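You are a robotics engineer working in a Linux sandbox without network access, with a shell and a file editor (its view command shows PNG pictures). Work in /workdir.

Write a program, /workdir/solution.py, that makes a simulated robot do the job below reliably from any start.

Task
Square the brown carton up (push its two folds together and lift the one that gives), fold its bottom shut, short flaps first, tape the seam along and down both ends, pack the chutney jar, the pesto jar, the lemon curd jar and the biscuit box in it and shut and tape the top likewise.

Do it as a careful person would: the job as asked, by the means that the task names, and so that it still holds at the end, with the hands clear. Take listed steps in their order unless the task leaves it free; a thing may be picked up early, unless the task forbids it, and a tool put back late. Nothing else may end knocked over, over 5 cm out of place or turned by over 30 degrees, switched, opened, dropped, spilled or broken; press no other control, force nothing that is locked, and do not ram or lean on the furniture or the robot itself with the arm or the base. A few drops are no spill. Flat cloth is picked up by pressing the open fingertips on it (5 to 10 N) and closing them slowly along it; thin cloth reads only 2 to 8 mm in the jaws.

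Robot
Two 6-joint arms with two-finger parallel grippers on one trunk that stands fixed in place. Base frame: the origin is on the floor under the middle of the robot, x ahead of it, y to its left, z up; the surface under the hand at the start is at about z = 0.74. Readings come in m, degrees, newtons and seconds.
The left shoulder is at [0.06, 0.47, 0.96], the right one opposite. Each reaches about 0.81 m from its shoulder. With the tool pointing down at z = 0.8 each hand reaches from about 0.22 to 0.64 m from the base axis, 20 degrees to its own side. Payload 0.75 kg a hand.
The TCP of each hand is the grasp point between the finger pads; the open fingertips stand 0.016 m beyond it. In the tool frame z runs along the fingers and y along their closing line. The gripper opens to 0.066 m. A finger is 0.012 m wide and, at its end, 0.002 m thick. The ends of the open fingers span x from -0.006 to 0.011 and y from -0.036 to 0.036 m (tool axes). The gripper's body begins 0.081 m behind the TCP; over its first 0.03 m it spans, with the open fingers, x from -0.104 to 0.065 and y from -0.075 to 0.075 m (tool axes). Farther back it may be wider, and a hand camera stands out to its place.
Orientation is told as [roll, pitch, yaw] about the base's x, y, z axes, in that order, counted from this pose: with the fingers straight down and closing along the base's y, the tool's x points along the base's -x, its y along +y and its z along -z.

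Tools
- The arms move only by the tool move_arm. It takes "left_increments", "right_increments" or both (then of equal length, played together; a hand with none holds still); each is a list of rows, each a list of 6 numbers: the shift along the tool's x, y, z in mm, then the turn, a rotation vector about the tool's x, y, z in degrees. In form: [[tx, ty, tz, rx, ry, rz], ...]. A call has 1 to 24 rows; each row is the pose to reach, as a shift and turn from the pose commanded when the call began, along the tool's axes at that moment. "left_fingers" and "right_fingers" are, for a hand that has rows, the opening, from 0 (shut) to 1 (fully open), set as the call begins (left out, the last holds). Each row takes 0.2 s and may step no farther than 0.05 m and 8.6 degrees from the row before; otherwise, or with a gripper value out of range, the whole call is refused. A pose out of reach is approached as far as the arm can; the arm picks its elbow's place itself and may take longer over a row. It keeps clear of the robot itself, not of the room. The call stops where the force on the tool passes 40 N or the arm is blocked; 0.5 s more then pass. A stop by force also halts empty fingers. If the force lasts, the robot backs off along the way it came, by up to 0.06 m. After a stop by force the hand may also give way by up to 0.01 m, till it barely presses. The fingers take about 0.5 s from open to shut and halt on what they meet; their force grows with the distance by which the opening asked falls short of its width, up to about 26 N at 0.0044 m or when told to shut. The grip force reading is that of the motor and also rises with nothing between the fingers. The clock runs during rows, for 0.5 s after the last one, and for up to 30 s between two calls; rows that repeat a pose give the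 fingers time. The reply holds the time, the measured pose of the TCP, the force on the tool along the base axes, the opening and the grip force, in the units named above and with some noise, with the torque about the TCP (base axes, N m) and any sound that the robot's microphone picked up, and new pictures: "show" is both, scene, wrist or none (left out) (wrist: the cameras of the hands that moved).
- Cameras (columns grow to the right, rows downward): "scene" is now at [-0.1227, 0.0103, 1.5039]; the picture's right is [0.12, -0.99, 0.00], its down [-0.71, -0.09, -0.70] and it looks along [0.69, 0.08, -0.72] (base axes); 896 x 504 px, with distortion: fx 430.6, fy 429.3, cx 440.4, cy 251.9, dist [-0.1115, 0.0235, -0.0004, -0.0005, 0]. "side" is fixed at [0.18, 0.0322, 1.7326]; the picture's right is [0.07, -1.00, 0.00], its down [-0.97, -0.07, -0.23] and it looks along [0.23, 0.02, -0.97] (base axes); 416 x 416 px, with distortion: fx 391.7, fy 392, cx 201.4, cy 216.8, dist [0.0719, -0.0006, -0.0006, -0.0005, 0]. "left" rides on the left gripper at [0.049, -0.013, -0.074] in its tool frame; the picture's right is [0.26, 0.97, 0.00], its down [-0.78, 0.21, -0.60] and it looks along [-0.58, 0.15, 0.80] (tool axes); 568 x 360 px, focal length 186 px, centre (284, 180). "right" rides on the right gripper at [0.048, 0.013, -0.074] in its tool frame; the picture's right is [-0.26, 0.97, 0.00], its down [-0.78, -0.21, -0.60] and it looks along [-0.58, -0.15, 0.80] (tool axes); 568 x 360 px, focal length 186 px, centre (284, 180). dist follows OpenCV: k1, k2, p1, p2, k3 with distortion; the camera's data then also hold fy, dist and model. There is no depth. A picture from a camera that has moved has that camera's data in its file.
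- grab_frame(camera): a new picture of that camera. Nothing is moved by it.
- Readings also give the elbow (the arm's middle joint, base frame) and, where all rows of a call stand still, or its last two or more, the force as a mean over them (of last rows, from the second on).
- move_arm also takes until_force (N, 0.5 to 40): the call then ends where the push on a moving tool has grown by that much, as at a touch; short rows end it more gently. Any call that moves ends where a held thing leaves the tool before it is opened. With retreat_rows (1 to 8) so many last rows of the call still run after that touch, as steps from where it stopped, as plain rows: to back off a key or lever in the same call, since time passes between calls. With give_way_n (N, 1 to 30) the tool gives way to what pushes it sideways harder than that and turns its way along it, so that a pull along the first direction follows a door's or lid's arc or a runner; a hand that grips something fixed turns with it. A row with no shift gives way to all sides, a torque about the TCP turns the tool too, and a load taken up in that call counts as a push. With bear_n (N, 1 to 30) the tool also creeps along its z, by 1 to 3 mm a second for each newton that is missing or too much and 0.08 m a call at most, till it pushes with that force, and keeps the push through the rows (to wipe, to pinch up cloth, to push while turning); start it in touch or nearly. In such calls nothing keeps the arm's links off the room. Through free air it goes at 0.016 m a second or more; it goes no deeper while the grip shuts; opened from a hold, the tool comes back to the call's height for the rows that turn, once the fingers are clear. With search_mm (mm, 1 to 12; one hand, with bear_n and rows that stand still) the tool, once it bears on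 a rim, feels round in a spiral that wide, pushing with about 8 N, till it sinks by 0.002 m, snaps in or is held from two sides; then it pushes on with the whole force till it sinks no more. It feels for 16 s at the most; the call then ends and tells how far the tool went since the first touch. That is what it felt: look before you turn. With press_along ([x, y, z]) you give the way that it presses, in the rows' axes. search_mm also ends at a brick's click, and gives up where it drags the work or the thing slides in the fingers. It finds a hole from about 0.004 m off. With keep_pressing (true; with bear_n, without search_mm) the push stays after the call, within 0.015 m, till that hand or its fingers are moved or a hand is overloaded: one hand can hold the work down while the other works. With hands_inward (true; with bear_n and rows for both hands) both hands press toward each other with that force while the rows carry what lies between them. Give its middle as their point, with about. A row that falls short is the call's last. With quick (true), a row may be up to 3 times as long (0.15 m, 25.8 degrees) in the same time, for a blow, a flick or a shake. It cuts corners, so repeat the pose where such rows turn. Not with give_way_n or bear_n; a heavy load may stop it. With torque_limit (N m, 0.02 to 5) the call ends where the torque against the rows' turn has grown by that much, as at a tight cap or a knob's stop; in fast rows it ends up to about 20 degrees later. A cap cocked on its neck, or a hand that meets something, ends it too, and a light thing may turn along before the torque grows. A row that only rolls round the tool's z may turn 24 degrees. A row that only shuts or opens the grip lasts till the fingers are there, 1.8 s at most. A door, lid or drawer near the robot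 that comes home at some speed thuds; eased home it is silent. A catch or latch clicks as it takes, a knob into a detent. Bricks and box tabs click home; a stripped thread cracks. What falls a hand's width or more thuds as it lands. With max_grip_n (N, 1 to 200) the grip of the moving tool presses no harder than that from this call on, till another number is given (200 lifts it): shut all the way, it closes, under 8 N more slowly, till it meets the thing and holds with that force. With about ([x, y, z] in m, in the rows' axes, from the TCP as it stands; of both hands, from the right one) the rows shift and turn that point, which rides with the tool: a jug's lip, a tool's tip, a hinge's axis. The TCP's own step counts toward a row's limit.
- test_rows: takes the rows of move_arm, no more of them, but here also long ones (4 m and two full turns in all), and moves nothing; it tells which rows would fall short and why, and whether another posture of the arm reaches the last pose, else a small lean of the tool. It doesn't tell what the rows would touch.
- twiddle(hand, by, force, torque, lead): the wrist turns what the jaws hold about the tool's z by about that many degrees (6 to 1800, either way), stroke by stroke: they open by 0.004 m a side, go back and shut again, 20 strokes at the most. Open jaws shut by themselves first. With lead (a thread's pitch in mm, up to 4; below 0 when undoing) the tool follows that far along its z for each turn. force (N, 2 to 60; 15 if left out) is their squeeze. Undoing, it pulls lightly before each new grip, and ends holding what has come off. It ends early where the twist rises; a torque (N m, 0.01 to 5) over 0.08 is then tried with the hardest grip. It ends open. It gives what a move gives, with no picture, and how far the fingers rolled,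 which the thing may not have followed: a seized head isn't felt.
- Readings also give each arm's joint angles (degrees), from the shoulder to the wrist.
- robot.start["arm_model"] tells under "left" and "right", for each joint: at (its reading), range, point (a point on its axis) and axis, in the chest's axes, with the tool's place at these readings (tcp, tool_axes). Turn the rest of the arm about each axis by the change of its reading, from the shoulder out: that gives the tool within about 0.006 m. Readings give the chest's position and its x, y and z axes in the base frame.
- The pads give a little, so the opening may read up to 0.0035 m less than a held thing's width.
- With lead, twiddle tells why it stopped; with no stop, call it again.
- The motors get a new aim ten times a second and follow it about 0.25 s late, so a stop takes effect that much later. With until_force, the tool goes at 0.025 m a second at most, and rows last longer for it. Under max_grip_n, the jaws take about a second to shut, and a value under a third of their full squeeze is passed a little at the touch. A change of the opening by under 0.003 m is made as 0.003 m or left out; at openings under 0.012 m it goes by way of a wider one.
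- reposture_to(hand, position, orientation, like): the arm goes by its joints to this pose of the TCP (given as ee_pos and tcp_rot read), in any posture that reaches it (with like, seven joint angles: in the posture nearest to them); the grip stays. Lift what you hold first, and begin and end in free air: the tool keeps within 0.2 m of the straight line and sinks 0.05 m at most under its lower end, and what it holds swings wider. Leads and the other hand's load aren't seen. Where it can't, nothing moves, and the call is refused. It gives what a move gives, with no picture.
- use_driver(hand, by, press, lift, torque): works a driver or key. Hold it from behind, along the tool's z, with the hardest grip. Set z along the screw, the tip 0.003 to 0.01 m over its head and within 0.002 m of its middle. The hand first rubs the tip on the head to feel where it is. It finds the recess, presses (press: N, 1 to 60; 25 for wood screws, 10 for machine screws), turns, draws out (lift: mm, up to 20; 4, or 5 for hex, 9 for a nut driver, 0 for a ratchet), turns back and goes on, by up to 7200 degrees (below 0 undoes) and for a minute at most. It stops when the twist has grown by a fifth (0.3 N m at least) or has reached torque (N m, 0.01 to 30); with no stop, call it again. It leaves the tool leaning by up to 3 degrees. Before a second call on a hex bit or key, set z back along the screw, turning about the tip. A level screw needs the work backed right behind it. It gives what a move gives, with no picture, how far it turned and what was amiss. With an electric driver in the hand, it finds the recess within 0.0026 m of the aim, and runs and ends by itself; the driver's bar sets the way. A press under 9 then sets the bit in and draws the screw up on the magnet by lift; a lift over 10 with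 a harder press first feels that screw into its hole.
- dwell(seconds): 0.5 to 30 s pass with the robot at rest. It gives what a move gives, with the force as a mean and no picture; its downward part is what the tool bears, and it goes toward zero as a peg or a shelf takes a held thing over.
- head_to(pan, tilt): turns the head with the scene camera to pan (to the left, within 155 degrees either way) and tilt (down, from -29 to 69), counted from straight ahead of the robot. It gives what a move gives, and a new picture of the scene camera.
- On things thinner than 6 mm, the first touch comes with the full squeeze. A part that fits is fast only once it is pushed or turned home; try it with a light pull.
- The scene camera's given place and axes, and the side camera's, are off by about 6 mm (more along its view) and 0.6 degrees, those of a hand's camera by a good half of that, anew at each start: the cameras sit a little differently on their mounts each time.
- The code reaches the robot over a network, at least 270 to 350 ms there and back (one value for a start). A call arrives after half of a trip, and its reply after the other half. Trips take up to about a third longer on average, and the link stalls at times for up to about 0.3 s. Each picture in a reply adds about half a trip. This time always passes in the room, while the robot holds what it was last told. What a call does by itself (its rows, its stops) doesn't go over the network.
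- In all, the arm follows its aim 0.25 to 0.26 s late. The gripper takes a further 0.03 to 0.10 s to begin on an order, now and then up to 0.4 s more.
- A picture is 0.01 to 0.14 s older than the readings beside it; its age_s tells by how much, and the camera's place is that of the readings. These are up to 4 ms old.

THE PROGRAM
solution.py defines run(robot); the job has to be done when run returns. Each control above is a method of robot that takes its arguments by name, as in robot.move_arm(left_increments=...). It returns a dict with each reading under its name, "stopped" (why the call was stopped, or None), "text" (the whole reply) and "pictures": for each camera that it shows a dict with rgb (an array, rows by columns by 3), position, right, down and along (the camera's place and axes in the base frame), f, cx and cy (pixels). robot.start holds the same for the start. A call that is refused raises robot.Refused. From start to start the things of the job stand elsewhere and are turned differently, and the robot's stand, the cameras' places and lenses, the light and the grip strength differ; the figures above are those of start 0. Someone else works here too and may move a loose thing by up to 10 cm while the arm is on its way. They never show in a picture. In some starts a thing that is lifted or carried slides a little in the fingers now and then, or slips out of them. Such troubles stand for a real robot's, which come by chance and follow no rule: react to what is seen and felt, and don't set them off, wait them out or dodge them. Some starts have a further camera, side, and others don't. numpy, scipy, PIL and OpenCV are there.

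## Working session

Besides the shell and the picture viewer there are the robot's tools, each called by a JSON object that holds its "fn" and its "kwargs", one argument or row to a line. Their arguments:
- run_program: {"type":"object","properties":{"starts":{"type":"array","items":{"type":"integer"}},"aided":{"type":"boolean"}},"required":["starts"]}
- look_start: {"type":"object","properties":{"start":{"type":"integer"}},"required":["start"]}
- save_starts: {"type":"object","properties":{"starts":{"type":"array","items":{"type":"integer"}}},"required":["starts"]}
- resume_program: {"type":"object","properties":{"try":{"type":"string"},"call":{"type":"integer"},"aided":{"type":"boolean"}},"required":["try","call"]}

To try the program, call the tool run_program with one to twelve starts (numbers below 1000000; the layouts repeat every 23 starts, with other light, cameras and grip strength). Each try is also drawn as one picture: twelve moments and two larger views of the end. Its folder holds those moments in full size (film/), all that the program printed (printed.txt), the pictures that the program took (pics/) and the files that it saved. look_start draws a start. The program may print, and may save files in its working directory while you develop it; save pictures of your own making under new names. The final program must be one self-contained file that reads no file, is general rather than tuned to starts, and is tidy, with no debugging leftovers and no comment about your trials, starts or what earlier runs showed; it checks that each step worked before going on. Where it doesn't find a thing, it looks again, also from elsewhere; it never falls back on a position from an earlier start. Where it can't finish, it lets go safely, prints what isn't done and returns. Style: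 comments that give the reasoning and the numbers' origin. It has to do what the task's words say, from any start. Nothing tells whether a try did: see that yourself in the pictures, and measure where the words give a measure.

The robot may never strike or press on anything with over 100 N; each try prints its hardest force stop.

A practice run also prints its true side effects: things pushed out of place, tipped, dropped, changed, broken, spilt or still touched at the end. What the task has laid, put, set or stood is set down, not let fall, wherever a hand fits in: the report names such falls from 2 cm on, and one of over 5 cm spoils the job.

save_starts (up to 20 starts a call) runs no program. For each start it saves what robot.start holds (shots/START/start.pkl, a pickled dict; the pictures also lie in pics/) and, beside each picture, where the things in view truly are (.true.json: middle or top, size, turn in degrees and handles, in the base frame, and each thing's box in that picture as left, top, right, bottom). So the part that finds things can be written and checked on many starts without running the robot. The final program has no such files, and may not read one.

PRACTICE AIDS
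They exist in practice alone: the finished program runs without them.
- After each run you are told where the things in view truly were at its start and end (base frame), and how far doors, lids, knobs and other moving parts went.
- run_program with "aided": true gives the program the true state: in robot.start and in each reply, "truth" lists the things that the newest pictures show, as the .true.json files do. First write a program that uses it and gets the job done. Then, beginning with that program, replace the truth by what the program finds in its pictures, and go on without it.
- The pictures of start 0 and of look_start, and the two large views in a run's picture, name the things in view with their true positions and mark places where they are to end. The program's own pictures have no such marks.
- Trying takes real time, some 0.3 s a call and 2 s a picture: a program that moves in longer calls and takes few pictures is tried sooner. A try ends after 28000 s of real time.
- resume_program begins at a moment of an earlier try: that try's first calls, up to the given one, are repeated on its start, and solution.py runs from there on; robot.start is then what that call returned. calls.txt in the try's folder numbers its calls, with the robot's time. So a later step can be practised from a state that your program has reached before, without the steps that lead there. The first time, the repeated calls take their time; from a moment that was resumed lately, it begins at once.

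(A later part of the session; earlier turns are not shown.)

```bash
cd /workdir; for r in 107 108 110; do d=$(ls -d runs/${r}_*|head -1); echo "## $d"; sed -n '/^def fwall/,$p' $d/solution.py | sed -n '9,30p' | grep -v "^def run" | cut -c1-150; done; ./TT 108_start5 288 330 | cut -c1-110
```

```text
## runs/107_start5
        body.move({right: [roller_at(carton, seat, *stage) for stage in stages]}, step=step, swing=3,
                  push=None if push is None else {right: push}, **options)
    for along in (-0.145, -0.132):
        body.place({right: roller_at(carton, seat, along, -0.043, 118, -5,-14)})
    for f in (3,5,7,9): roll((-0.114, -0.043, 118, -5,-14), push=a * f, rest=1)
    for h in np.arange(-.036,-.005,.007): roll((-0.114, h, 118,-5,-14))
    roll((-.135,-.01,118,-5,-14),push=0*Z)
    body.place({right: roller_at(carton, seat, -.128, -0.006, 110,-8)})
    for f in (3,5): roll((-0.108, -0.006, 110,-8), push=a * f, rest=1)
    for h in np.arange(-.012,-.045,-.007): roll((-0.108, h, 110,-8))
    global JOB; JOB=job=Job(robot); job.restore('103_start5','lay_tape'); fwall(job); job.body.call('head_to',pan=150,tilt=-25)
## runs/108_start5
        body.move({right: [roller_at(carton, seat, *stage) for stage in stages]}, step=step, swing=3,
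                  push=None if push is None else {right: push}, **options)
    W=140,-18,-18
    for along in (-0.145, -0.132):
        body.place({right: roller_at(carton, seat, along, -0.043, *W)})
    for f in (3,5,7): roll((-0.112, -0.043, *W), push=a * f, rest=1)
    for h in np.arange(-.036,-.005,.007): roll((-0.112, h, *W))
    roll((-0.116,0.0,*W),push=a*4)
    roll((-0.118,0.012,*W),push=a*0)
    roll((-0.112,0.024,*W))
    roll((-0.1,0.026,120,-8,-8))
    roll((-0.092,0.022,98,0,0))
    roll((-0.09, 0.008, 95), push=-Z * 4)
    for al in (-.07,-.05,-.03): roll((al, 0.008, 95))
    global JOB; JOB=job=Job(robot); job.restore('103_start5','lay_tape'); fwall(job); job.body.call('head_to',pan=150,tilt=-25)
## runs/110_start5
290 93 F(-14 -3 -11) g21.8 lz 3  r(529 -188 963) lag 
291 94 F(-13 -4 -9) g21.8 lz 3  r(567 -122 961) lag 
292 94 F(-3 0 -7) g21.8 lz 1  r(574 -127 963) lag 
294 17 F(-2 -0 -2) g21.8 lz 6 C 354 -90 158 T(-153 3 -48) R(-147 2 -51) G(-145 -2 -43) p138 
296 17 F(4 -0 -9) g21.8 lz 5 C 354 -90 158 T(-150 1 -46) R(-144 1 -48) G(-145 -2 -43) p139 
298 17 F(15 -0 -8) g21.8 lz 5 C 354 -90 158 T(-136 2 -47) R(-130 -0 -48) G(-132 -2 -43) p138 
300 17 F(14 0 -8) g21.8 lz 0 C 354 -90 158 T(-138 -2 -40) R(-131 -3 -43) G(-132 -2 -43) p139 
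302 18 F(15 -1 -9) g21.8 lz -0 C 354 -90 158 T(-119 -2 -42) R(-111 -2 -44) G(-112 -2 -43) p138 
304 18 F(16 -1 -7) g21.8 lz -1 C 354 -90 158 T(-119 -1 -43) R(-111 -2 -44) G(-112 -2 -43) p137 
306 18 F(16 -1 -8) g22.1 lz 1 C 354 -90 158 T(-118 1 -48) R(-109 -1 -45) G(-112 -2 -43) p136 
308 19 F(6 -2 -10) g22.6 lz 1 C 354 -90 158 T(-119 -3 -47) R(-105 -3 -39) G(-112 -2 -36) p133 
310 19 F(7 -1 -10) g22.7 lz 1 C 354 -90 158 T(-119 -1 -43) R(-104 -2 -33) G(-112 -2 -29) p133 
312 19 F(7 -1 -9) g22.8 lz 2 C 354 -90 158 T(-118 -2 -37) R(-103 -2 -26) G(-112 -2 -22) p133 
314 19 F(6 -1 -10) g22.8 lz 2 C 354 -90 158 T(-118 -2 -28) R(-103 -2 -19) G(-112 -2 -15) p133 
316 19 F(7 -1 -9) g22.8 lz 2 C 354 -90 158 T(-118 -3 -22) R(-103 -3 -11) G(-112 -2 -8) p133 
318 20 F(-5 -0 -6) g22.8 lz -1 C 354 -90 158 T(-118 -3 -8) R(-103 -3 2) G(-116 -2 0) p134 
320 21 F(4 0 -9) g22.6 lz 2 C 354 -90 158 T(-129 5 -1) R(-117 -1 9) G(-118 -2 12) p134 
322 22 F(13 0 -5) g22.6 lz 3 C 354 -90 158 T(-121 7 10) R(-109 -1 20) G(-112 -2 24) p134 
324 23 F(3 1 -7) g21.9 lz 2 C 354 -90 158 T(-107 8 24) R(-99 1 24) G(-100 -1 26) p119 
326 24 F(2 1 -7) g21.8 lz 3 C 354 -90 158 T(-95 4 23) R(-90 -2 20) G(-92 -1 22) p99 
328 25 F(10 5 6) g21.8 lz -1 C 354 -90 158 T(-92 8 15) R(-91 -0 9) G(-90 -1 8) p97 r
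330 26 F(10 4 6) g21.8 lz -1 C 354 -90 158 T(-75 10 14) R(-73 1 9) G(-70 -1 8) p96 r
```

```bash
cd /workdir && wc -l src/*.py && cat src/f_tape.py
```

```text
   366 src/a_core.py
   316 src/b_vision.py
   128 src/b_vision2.py
   197 src/c_room.py
   365 src/d_square.py
   250 src/e_flaps.py
   203 src/f_tape.py
    89 src/g_turn.py
   183 src/h_pack.py
    79 src/z_run.py
  2176 total


# ----------------------------------------------------------------------------
# Taping.  Lifted by the front of its handle, the gun swings nose down between the pads till the handle's tail
# rests against the gripper, after 46 to 54 degrees.  That is its seat.
# ----------------------------------------------------------------------------
SEAT = 49.0


def seated(seat):
    """The held gun in the tool's frame: its axes (nose, left, the roller's axle) and the middle of its roller."""
    axes = turn(Y, -seat) @ np.diag([1.0, -1.0, -1.0])
    return axes, axes @ vec(0.202, -0.033, 0.011)


def holds_gun(arm):
    return 0.018 < arm.gap < 0.027


def gun_grasp(arm, gun, lift=0.0):
    """The hand on the lying gun's handle, or on the way up from it, on which the roller stays put.

    The hand leans a little to keep the wrist bent, and turns off the handle's line where the wrist's range ends.
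    """
    front, nose = gun
    point = flat(front) - nose * 0.03
    for skew in sorted(range(-14, 15), key=abs):
        way = turn(Z, skew) @ nose
        axes = tool_axes(leaning(way, 8)[:, 2], way)
        low, high = (arm.postures(arm.within_reach((point + Z * (TABLE + z), axes)))[0] for z in (0.026, 0.25))
        if min(room(low - arm.offsets), room(high - arm.offsets)) > 3.5 and low[5] * high[5] > 0:
            return point + nose * np.interp(lift, (0.03, 0.12), (0, 0.04)) + Z * (TABLE + 0.026 + lift), axes
    raise Failed("the right hand cannot reach the tape gun")


def take_gun(job):
    body, right = job.body, job.body.right
    for _ in range(4):
        body.travel({right: ASIDE}, fingers={right: 1})
        job.seek_gun()
        body.travel({right: (gun_grasp(right, job.gun)[0] + Z * 0.17, gun_grasp(right, job.gun)[1])})
        found = find_gun(job.eyes.look("right"), job.gun[0], 0.2)
        if found is None or np.linalg.norm(flat(found[0] - job.gun[0])) > 0.025:
            continue
        job.gun = found
        point, axes = gun_grasp(right, found)
        body.travel({right: (point + Z * 0.05, axes)})
        body.place({right: (point, axes)}, step=0.012)
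        body.grip({right: 0}, max_grip_n=11)  # in a hard grip it would not swing
        if holds_gun(right):
            job.gun_home = job.gun_home or found
            right.load = 2.0, seated(SEAT)[1] / 2
            with contextlib.suppress(Stopped):
                body.move({right: [gun_grasp(right, found, lift) for lift in (0.06, 0.12, 0.22)]}, step=0.012, rest=3)
            body.grip({right: 0}, max_grip_n=200)
            if holds_gun(right):
                right.nose = seated(SEAT)[1]
                return
        right.load = 0.0, Z
        body.grip({right: 1}, max_grip_n=200)
        body.move({right: (flat(right.goal[0]) + Z * 0.95, right.goal[1])})
    raise Failed("the right hand does not get hold of the tape gun")


def return_gun(job):
    body, right = job.body, job.body.right
    body.travel({right: gun_grasp(right, job.gun_home, 0.22)})
    right.nose, right.load = Z * TIP, (0.0, Z)
    body.move({right: [gun_grasp(right, job.gun_home, lift) for lift in (0.12, 0.06, 0.002)]}, step=0.01)
    body.grip({right: 1})
    job.gun, job.gun_home = job.gun_home, None
    body.move({right: right.shifted(Z * 0.15)})
    body.travel({right: PARKED})


def roller_at(carton, seat, along, height, slope, roll=0.0, yaw=0.0):
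    """The hand's pose that has the roller's middle `along` the seam and `height` over the shut flaps.

    The handle stands `slope` degrees up from the way of travel; `roll` turns the gun about the seam.
    """
    a, s = carton.along, carton.side
    gun, roller = seated(seat)
    nose = -turn(s, -slope) @ a
    axes = turn(Z, yaw) @ turn(a, roll) @ np.column_stack([nose, np.cross(s, nose), s]) @ gun.T
    return carton.lid + a * along + Z * height - axes @ roller, axes


def find_seat(job, carton):
    """Hold the gun beside the carton and see where its tape is: a degree of swing moves it by 3.5 mm.

    The tape is a band 48 mm wide, with a log ratio of red to blue of 1.3 where card has 0.7.
    """
    body, right = job.body, job.body.right
    gun, roller = seated(SEAT)
    point, axes = roller_at(carton, SEAT, -0.145, 0.02, 112, -14, -4)
    body.travel({right: (point + carton.side * 0.13, axes)}, rest=2)
    nose, left, axle = (right.pose[1] @ gun).T
    colours = job.eyes.look().strip(right.pose[0] + right.pose[1] @ roller - left * 0.012, -nose, axle, 0.03)
    tint = np.clip(np.median(colours[..., 0] - colours[..., 2], 0), 0.4, 1.3)
    band = np.correlate(tint, np.repeat((-1 / 16, 0, 1 / 45, 0, -1 / 16), (8, 4, 45, 4, 8)), "valid")
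    if band.max() < 0.45 or band.argmax() in (0, len(band) - 1):
        raise Failed("the tape gun does not sit in the hand as it should")
    return SEAT - (band.argmax() - len(band) // 2) / 3.5


def lay_tape(job):
    """Lay the tape up the far wall, along the seam and down the near wall, and cut it there.

    The roller (12 mm radius) touches a wall 115 mm from the middle.  The gun lays tape only while its handle
    is within 110 degrees of the way of travel and the roller presses with some 5 N; every 20 mm are heard to
    rip off the roll.
    """
    body = job.body
    left, right = body.arms
    carton = squared(job.locate(HELD, guess=job.carton.but(upper=90)))
    a, s = carton.along, carton.side
    seat = find_seat(job, carton)
    right.nose = seated(seat)[1]

    def roll(*stages, push=None, step=0.005):
        body.move({right: [roller_at(carton, seat, *stage) for stage in stages]}, step=step, swing=3,
                  push=None if push is None else {right: push})

    # On the far wall a steady push pries the jaws open, so the tape is dabbed on, with the handle as flat as
    # the arm reaches.  The pressed roller sinks by 5 to 10 mm.
    for stance in ((121, -14, -4), (120, -18, -4), (117, -21, -4), (113, -23, -4)):
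        if right.span(roller_at(carton, seat, -0.128, 0, *stance)) < 0.575:
            break
    roll((-0.145, -0.04, *stance), step=0.02)
    body.place({right: roller_at(carton, seat, -0.132, -0.04, *stance)})
    for height in (-0.04, -0.023, -0.003):
        for force in (6, 8, 10):
            roll((-0.128, height, *stance), push=0 * Z, step=0.01)
            body.heard.clear()
            roll((-0.112, height, *stance), push=a * force, step=0.03)
            if body.heard:
                break
    roll((-0.125, -0.003, *stance), push=0 * Z)
    roll((-0.118, 0.02, stance[0] - 10, *stance[1:]), (-0.092, 0.022, 84))  # pressed down sooner, it catches on the edge
    body.heard.clear()
    roll((-0.09, 0.008, 84), push=-Z * 4)
    roll((-0.005, 0.008, 100))
    if body.heard.count("rip") < 2:
        raise Failed("the tape does not take")

    # Half taped, the flaps stay shut: the left hand leaves the seam and holds the carton by its left edge.
    body.move({left: [left.shifted(Z * 0.03 + a * 0.01), left.shifted(Z * 0.05 + a * 0.05 - s * 0.08),
                      left.shifted(Z * 0.05 + a * 0.05 - s * 0.16)]}, push={left: 0 * Z}, step=0.015)
    point, axes = tips_at(on_flap(carton, LEFT, 90, 0.019, 0.002) - a * 0.04, leaning(s, 50))
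    body.travel({left: (point + Z * 0.04 - s * 0.05, axes)})
    body.place({left: (point + Z * 0.02, axes)})
    body.move({left: (point, axes)}, push={left: -Z * 8}, step=0.006)

    roll((0.03, 0.008, 85), (0.06, 0.008, 65), (0.095, 0.008, 47))
    roll((0.13, 0.010, 33), push=-Z)
    roll((0.135, 0.0, 16, 8), push=0 * Z)
    # The pressed roller hangs a centimetre and more below its goal.  On the low, upright carton the gripper
    # would meet the robot's platform from a depth of 30 mm on.
    deepest = 0.036 if carton.lower.min() > 45 else 0.04
    for depth in np.arange(0.002, 0.04, 0.005):
        roll((0.111, -depth, 16, 8), push=-a * 5)
        if (carton.lid - right.pose[0] - right.pose[1] @ right.nose)[2] > deepest - 0.003 or right.lag[2] < -0.001:
            break
    roll((0.113, -depth - 0.008, 21, 8))
    roll((0.115, -depth - 0.008, 55))  # the blade meets the tape at about 48 degrees
    roll((0.145, -depth, 52), (0.145, 0.06, 60), push=0 * Z, step=0.01)
    body.move({right: right.shifted(s * 0.2 + Z * 0.05)})
    body.move({left: [left.shifted(Z * 0.03), left.shifted(Z * 0.1 - s * 0.08)]}, push={left: 0 * Z}, step=0.012)
    body.travel({left: PARKED})


def taped(view, start, along, across, length):
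    """Whether tape lies on every 20 mm of a line: 8 to 18 mm from it, the colour is not that of 30 to 42 mm."""
    colours = view.strip(start, along, across, length)
    cells = colours.reshape(-1, 20, *colours.shape[1:])[:, 6:14].mean(1)
    aside = abs(np.arange(cells.shape[1]) - cells.shape[1] // 2)
    change = cells[:, (aside >= 8) & (aside <= 18)].mean(1) - cells[:, (aside >= 30) & (aside <= 42)].mean(1)
    return np.linalg.norm(change, axis=1).min() > 0.07


def check_tape(job):
    """Whether tape runs along the whole seam and 40 mm down either end.  The far one takes the hand's camera."""
    body, right = job.body, job.body.right
    carton = squared(job.locate(TAPED, guess=job.carton.but(upper=90)))
    a, s = carton.along, carton.side
    near, far = (carton.lid + a * (LENGTH / 2 + BOARD) * sign for sign in (1, -1))
    scene = job.eyes.look()
    back = unit(s * 0.5 - a)
    body.travel({right: tips_at(far + back * 0.11 + Z * 0.05, leaning(-back, -15))}, fingers={right: 1})
    hand = job.eyes.look("right")
    body.travel({right: PARKED})
    return taped(scene, far + a * BOARD, a, s, LENGTH) and taped(scene, near, -Z, s, 0.04) and taped(hand, far, -Z, s, 0.04)


def seal(job):
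    """Fold the upper end shut and tape it, or do what is left of that after a mishap."""
    if job.locate(STANDING).lower.min() < 45 and abs(job.carton.corner - 90) > 15:
        square_up(job)
    if not (is_shut(job.carton) and check_tape(job)):
        for step in (fold_flaps, take_gun, lay_tape, return_gun):
            step(job)
        if not check_tape(job):
            raise Failed("the tape does not cover the seam and both ends")
```

```bash
cd /workdir && cat src/a_core.py
```

```text
import contextlib
import functools
import itertools
import re
import warnings

import cv2
import numpy as np
from scipy import ndimage, optimize
from scipy.spatial.transform import Rotation

warnings.filterwarnings("ignore", message="Gimbal lock")


class Failed(Exception):
    """A step did not work."""


class Stopped(Failed):
    """The robot ended a move early: by force, blocked, or because a held thing left the hand."""


# ----------------------------------------------------------------------------
# Geometry.  A pose is a pair (position, rotation matrix) in the base frame.
# ----------------------------------------------------------------------------
X, Y, Z = np.eye(3)
FINGERS_DOWN = np.diag([-1.0, 1.0, -1.0])


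def vec(*parts):
    return np.array(parts, float)


def unit(v):
    return np.asarray(v, float) / np.linalg.norm(v)


def flat(v):
    return np.asarray(v, float) * (1, 1, 0)


def heading(degrees):
    return vec(np.cos(np.radians(degrees)), np.sin(np.radians(degrees)), 0)


def bearing(v):
    return float(np.degrees(np.arctan2(v[1], v[0])))


def wrap(degrees, period=360):
    return (degrees + period / 2) % period - period / 2


def spin(degrees):
    return cv2.Rodrigues(np.radians(vec(*degrees)))[0]


def turn(axis, degrees):
    return spin(unit(axis) * degrees)


def rotvec(matrix):
    return np.degrees(Rotation.from_matrix(matrix).as_rotvec())


def tool_axes(along, back):
    """Tool frame whose fingers point `along` and whose x (the camera's side) is nearest to `back`."""
    z = unit(along)
    x = unit(back - (back @ z) * z)
    return np.column_stack([x, np.cross(z, x), z])


def leaning(toward, tilt):
    """Fingers `tilt` degrees up from straight down toward a level direction, camera below."""
    s, c = np.sin(np.radians(tilt)), np.cos(np.radians(tilt))
    return tool_axes(toward * s - Z * c, -toward * c - Z * s)


TIP = 0.016  # the fingertips stand this far beyond the TCP


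def tips_at(point, axes):
    return point - axes[:, 2] * TIP, axes


# ----------------------------------------------------------------------------
# The arms.  Link lengths and joint ranges are those of robot.start["arm_model"].
# ----------------------------------------------------------------------------
UPPER_ARM = vec(0.05955, 0, 0.3)
FOREARM, HAND = 0.3, 0.1998
REACH = 0.596  # from shoulder to wrist, 1 cm short of the straight arm
RANGES = np.array([[-175, 175], [-104, 70], [2, 178], [-175, 175], [-105, 126], [-175, 175]], float)
STIFFNESS = vec(84, 265, 240, 64, 120, 20)  # N m / rad, from the force readings while pressing


class Arm:
    """Kinematics of one arm, and the command that brings its soft joints to a wanted pose."""

    def __init__(self, name):
        self.name = name
        self.sign = 1 if name == "right" else -1
        self.shoulder = vec(0.06, -0.47 * self.sign, 0.96)
        self.nose = Z * TIP  # the point that pushes, in the tool's frame
        self.load = 0.0, self.nose  # weight (N) and middle of what the hand holds
        self.offsets = np.zeros(6)  # true joint angles minus read ones, see calibrate()

    def read(self, reply):
        name = self.name
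        axes = Rotation.from_euler("xyz", reply[name + "_tcp_rot"], degrees=True).as_matrix()
        self.told = vec(*reply[name + "_ee_pos"]), axes @ FINGERS_DOWN
        self.told_joints = np.delete(vec(*reply[name + "_joint angles"]), 2)
        self.pose = self.corrected(self.told, self.told_joints, self.offsets)
        self.joints = self.told_joints + self.offsets
        self.force = vec(*reply[name + "_wrist_force"])
        self.gap = reply[name + "_finger_gap"]

    def corrected(self, pose, q, offsets):
        """Where a thing on the hand truly is that is told to be at `pose` with the joints reading q."""
        told, true = self.chain(q)[2], self.chain(q + offsets)[2]
        change = true[1] @ told[1].T
        return true[0] + change @ (pose[0] - told[0]), change @ pose[1]

    def take_stock(self):
        """Begin anew from where the arm is."""
        self.goal, self.goal_joints = self.pose, self.joints
        self.lean = np.zeros(6)
        self.trim = np.zeros(6)
        self.push = np.zeros(3)

    def lose_command(self):
        """The command is about the pose that is read; `lost` stays set till it is known for sure."""
        self.take_stock()
        self.sent, self.lost = self.told, True

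    def chain(self, q):
        """Elbow, wrist and tool pose at these joint angles."""
        axes = turn(Z, self.sign * q[0]) @ turn(Y, q[1])
        elbow = self.shoulder + axes @ UPPER_ARM
        axes = axes @ turn(Y, q[2] - 90)
        wrist = elbow + axes[:, 0] * FOREARM
        axes = axes @ turn(X, self.sign * q[3]) @ turn(Y, q[4]) @ turn(X, self.sign * q[5])
        return elbow, wrist, (wrist + axes[:, 0] * HAND, axes[:, ::-1] * (-1, 1, 1))

    def postures(self, pose):
        """The two elbow-up solutions (wrist plain, wrist flipped), or none when out of reach."""
        position, axes = pose
        wrist = position - axes[:, 2] * HAND - self.shoulder
        upper, span, out = np.linalg.norm(UPPER_ARM), np.linalg.norm(wrist), np.hypot(*wrist[:2])
        cosine = (upper ** 2 + span ** 2 - FOREARM ** 2) / (2 * upper * span)
        if abs(cosine) > 1:
            return []
        rise = np.arctan2(wrist[2], out) + np.arccos(cosine)
        slope = np.degrees(np.arctan2(wrist[2] - upper * np.sin(rise), out - upper * np.cos(rise)))
        shoulder = 90 - np.degrees(rise + np.arctan2(UPPER_ARM[0], UPPER_ARM[2]))
        forearm = turn(Z, bearing(wrist)) @ turn(Y, -slope)
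        a, b, c = Rotation.from_matrix(forearm.T @ (axes * (-1, 1, 1))[:, ::-1]).as_euler("XYX", degrees=True)
        arm = self.sign * bearing(wrist), shoulder, 90 - slope - shoulder
        return [vec(*arm, self.sign * a, b, self.sign * c),
                vec(*arm, wrap(self.sign * a + 180), -b, wrap(self.sign * c + 180))]

    def posture(self, pose):
        """The posture with the plain wrist, which all steps use."""
        found = self.postures(self.within_reach(pose))
        if not found or room(found[0] - self.offsets) < 0:
            raise Failed(f"the {self.name} arm cannot reach {np.round(pose[0], 3)}")
        return found[0]

    def span(self, pose):
        return np.linalg.norm(pose[0] - pose[1][:, 2] * HAND - self.shoulder)

    def within_reach(self, pose):
        """The pose, leaning about its fingertips toward the shoulder as far as the arm's length asks."""
        tips = pose[0] + pose[1][:, 2] * TIP
        for lean in range(50):
            leant = tips_at(tips, turn(np.cross(tips - self.shoulder, Z), lean) @ pose[1])
            if self.span(leant) <= REACH:
                break
        return leant

    def nearest(self, pose, q):
        """The posture that a continuous motion from q takes; rolls may run past their ranges."""
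        found = [q + wrap(p - q) for p in self.postures(pose)]
        return min(found, key=lambda p: np.abs(p - q).sum()) if found else None

    def bending(self, pose):
        """By how many degrees shoulder or elbow turn on the way from the goal to this pose."""
        q = self.nearest(pose, self.goal_joints)
        return 0 if q is None else abs(q - self.goal_joints)[:3].max()

    def aim(self, pose):
        """Make `pose` the goal and return the command for it: goal plus sag plus friction lag."""
        q = self.nearest(pose, self.goal_joints)
        if q is None or room(q - self.offsets) < 0:
            raise Failed(f"the {self.name} arm cannot reach {np.round(pose[0], 3)}")
        self.lean = np.clip(self.lean + (q - self.goal_joints) / 0.2, -1, 1)
        self.trim = self.trim * np.exp(-np.linalg.norm(pose[0] - self.goal[0]) / 0.15)  # it only holds where it was measured
        self.goal, self.goal_joints = pose, q
        # Fitted to the joint readings in free air: gravity pulls shoulder and elbow down, and a moving
        # joint trails by its friction, which in the shoulder grows with the hand's lever (degrees).
        lever = np.linalg.norm(flat(pose[0] - pose[1][:, 2] * HAND * 0.6 - self.shoulder))
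        sag = vec(0, 2.75 * lever - 0.25, 0.5, 0, 0, 0)
        friction = vec(0.15, 1.8 * lever - 0.05, 0.53, 0.2, 0.22, 0.22)
        give = self.give(q, self.push, self.nose) + self.give(q, Z * self.load[0], self.load[1])
        command = q - self.offsets - sag + self.lean * friction + self.trim + give
        return self.chain(np.clip(command, *RANGES.T))[2]

    def give(self, q, force, point):
        """By how many degrees the joints must be sent past q for this point of the tool to exert this force."""
        if not force.any():
            return 0
        points = [pose[0] + pose[1] @ point for *_, pose in map(self.chain, [q, *(q + np.eye(6) * 0.1)])]
        return np.degrees((points[1:] - points[0]) @ force / np.radians(0.1) / STIFFNESS)

    @property
    def lag(self):
        """How far the tool has stayed behind its goal: about 2 mm in free air, more against a thing."""
        return self.goal[0] - self.pose[0]

    @property
    def tips(self):
        return self.pose[0] + self.pose[1][:, 2] * TIP

    def shifted(self, by):
        return self.goal[0] + by, self.goal[1]


def room(q):
    """Degrees left to the nearest joint limit."""
    return float(np.minimum(q - RANGES[:, 0], RANGES[:, 1] - q).min())


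def between(start, end, count):
    swing = Rotation.from_matrix(start[1].T @ end[1]).as_rotvec()
    return [(start[0] + (end[0] - start[0]) * t, start[1] @ Rotation.from_rotvec(swing * t).as_matrix())
            for t in np.arange(1, count + 1) / count]


def increment(base, pose):
    return [*map(float, base[1].T @ (pose[0] - base[0]) * 1000), *map(float, rotvec(base[1].T @ pose[1]))]


class Body:
    """Both arms, moved by poses in the base frame."""

    def __init__(self, robot):
        self.robot = robot
        self.left, self.right = self.arms = Arm("left"), Arm("right")
        self.heard = []
        for arm in self.arms:
            arm.read(robot.start)
            arm.lose_command()

    def call(self, name, **arguments):
        reply = getattr(self.robot, name)(**arguments)
        if "left_ee_pos" in reply:
            for arm in self.arms:
                arm.read(reply)
        for line in reply["text"].splitlines():
            if line.startswith("heard"):
                self.heard += re.findall("rip|snap|thud", line)
        return reply

    def reposture(self, arm, q):
        """Go to these joint angles by the robot's own planner, which also makes the command known."""
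        arm.goal_joints, arm.lean, arm.trim = q, np.zeros(6), np.zeros(6)
        position, axes = arm.aim(arm.chain(q)[2])
        self.call("reposture_to", hand=arm.name, position=position.tolist(), like=np.insert(q, 2, 0).tolist(),
                  orientation=Rotation.from_matrix(axes @ FINGERS_DOWN).as_euler("xyz", degrees=True).tolist())
        arm.sent, arm.lost = (position, axes), False

    def move(self, paths, step=0.03, swing=6.0, fingers=None, push=None, rest=0, **options):
        """Play {arm: pose or list of poses} together.

        step (m) and swing (degrees) limit a row of 0.2 s, as do 4 N and 6 degrees in shoulder or elbow (faster,
        their friction reads as 40 N); rest adds rows that stand still; push is {arm: force} that the fingertips
        are to exert from the first of the poses on.
        """
        fingers, push = fingers or {}, push or {}
        paths = {arm: [arm.within_reach(pose) for pose in ([path] if isinstance(path, tuple) else path)]
                 for arm, path in paths.items()}
        for arm in (*fingers, *push):
            paths.setdefault(arm, [arm.goal])
        rows = {arm: [] for arm in paths}
        for i in range(max(map(len, paths.values()))):
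            ends = {arm: path[min(i, len(path) - 1)] for arm, path in paths.items()}
            gains = {arm: push.get(arm, arm.push) - arm.push for arm in paths}
            count = int(np.ceil(max(max(np.linalg.norm(end[0] - arm.goal[0]) / step, np.linalg.norm(gains[arm]) / 4,
                                        np.linalg.norm(rotvec(arm.goal[1].T @ end[1])) / swing, arm.bending(end) / 6, 1)
                                    for arm, end in ends.items()) - 1e-6))
            for arm, end in ends.items():
                for pose in between(arm.goal, end, count):
                    arm.push = arm.push + gains[arm] / count
                    rows[arm].append(arm.aim(pose))
        self.send({arm: poses + poses[-1:] * rest for arm, poses in rows.items()}, fingers, **options)

    def send(self, commands, fingers=None, **options):
        """Send {arm: commanded poses}, with rows added where a step is over the robot's limit."""
        rows = {arm: [arm.sent] for arm in commands}
        for poses in zip(*commands.values()):
            steps = [increment(rows[arm][-1], pose) for arm, pose in zip(rows, poses)]
            count = 1 + int(max(max(np.linalg.norm(step[:3]) / 49, np.linalg.norm(step[3:]) / 8.4) for step in steps))
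            for arm, pose in zip(rows, poses):
                rows[arm] += between(rows[arm][-1], pose, count)
        for first in range(1, len(next(iter(rows.values()))), 24):
            arguments = dict(options)
            for arm, poses in rows.items():
                arguments[arm.name + "_increments"] = [increment(arm.sent, pose) for pose in poses[first:first + 24]]
                if fingers and arm in fingers and first == 1:
                    arguments[arm.name + "_fingers"] = float(fingers[arm])
            reply = self.call("move_arm", **arguments)
            for arm, poses in rows.items():
                arm.sent = poses[first:first + 24][-1]
            stopped = reply["stopped"] or ("out of reach" if "out of reach" in reply["text"] else None)
            if stopped:
                row = re.search(r"row (\d+) \((\w+) hand", stopped)
                for arm in self.arms:
                    arm.lose_command()
                    if row and row[2] != arm.name and arm in rows:  # the other moving hand keeps that row's command
                        arm.sent = rows[arm][:first + int(row[1])][-1]
                raise Stopped(stopped.split(";")[0].split(" (the readings")[0])

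    def settle(self, *arms):
        """In free air: take out what the readings show to be left of the error."""
        rows = {}
        for arm in arms:
            error = arm.goal_joints - arm.nearest(arm.pose, arm.goal_joints)
            error[3:] *= abs(arm.goal_joints[4]) > 12  # a straight wrist's rolls are ill-defined
            lean = np.clip(arm.lean + error / 0.2, -1, 1)
            arm.lean, arm.trim = lean, np.clip(arm.trim + 0.8 * error, -2.5, 2.5)
            rows[arm] = [arm.aim(arm.goal)]
        self.send(rows)

    def place(self, paths, **options):
        """Move through free air and settle."""
        self.move(paths, **options)
        self.settle(*paths)

    def grip(self, fingers, **options):
        self.move({}, fingers=fingers, rest=3, **options)

    def travel(self, targets, **options):
        """Go by the joints to {arm: joint angles or pose}; the caller sees to it that the way is free."""
        targets = {arm: arm.posture(aim) if isinstance(aim, tuple) else aim for arm, aim in targets.items()}
        count = max(np.max(np.abs(q - arm.goal_joints) / (3.5, 3, 4, 5, 4, 6)) for arm, q in targets.items())
        shares = np.linspace(0, 1, int(count) + 2)[1:]
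        self.move({arm: [arm.chain(arm.goal_joints + (q - arm.goal_joints) * t)[2] for t in shares]
                   for arm, q in targets.items()}, step=0.045, swing=7.5, **options)
        for arm in targets:
            if arm.lost:
                self.reposture(arm, arm.goal_joints)

    def feel(self, ways, reach, lag=0.004, step=0.004):
        """Advance {arm: direction} in steps till each arm trails by `lag`, so touches something.

        The pose readings are steady, while the force readings carry up to 15 N of friction; only the upward
        one, with about 5 N, is of use too.  Returns the arms that touched within `reach`.
        """
        ways, touched = dict(ways), []
        for _ in range(int(np.ceil(reach / step))):
            self.move({arm: arm.shifted(way * step) for arm, way in ways.items()})
            for arm in [arm for arm, way in ways.items() if arm.lag @ way > lag or -arm.force[2] * way[2] > 12]:
                touched.append(arm)
                del ways[arm]
            if not ways:
                break
        return touched
```

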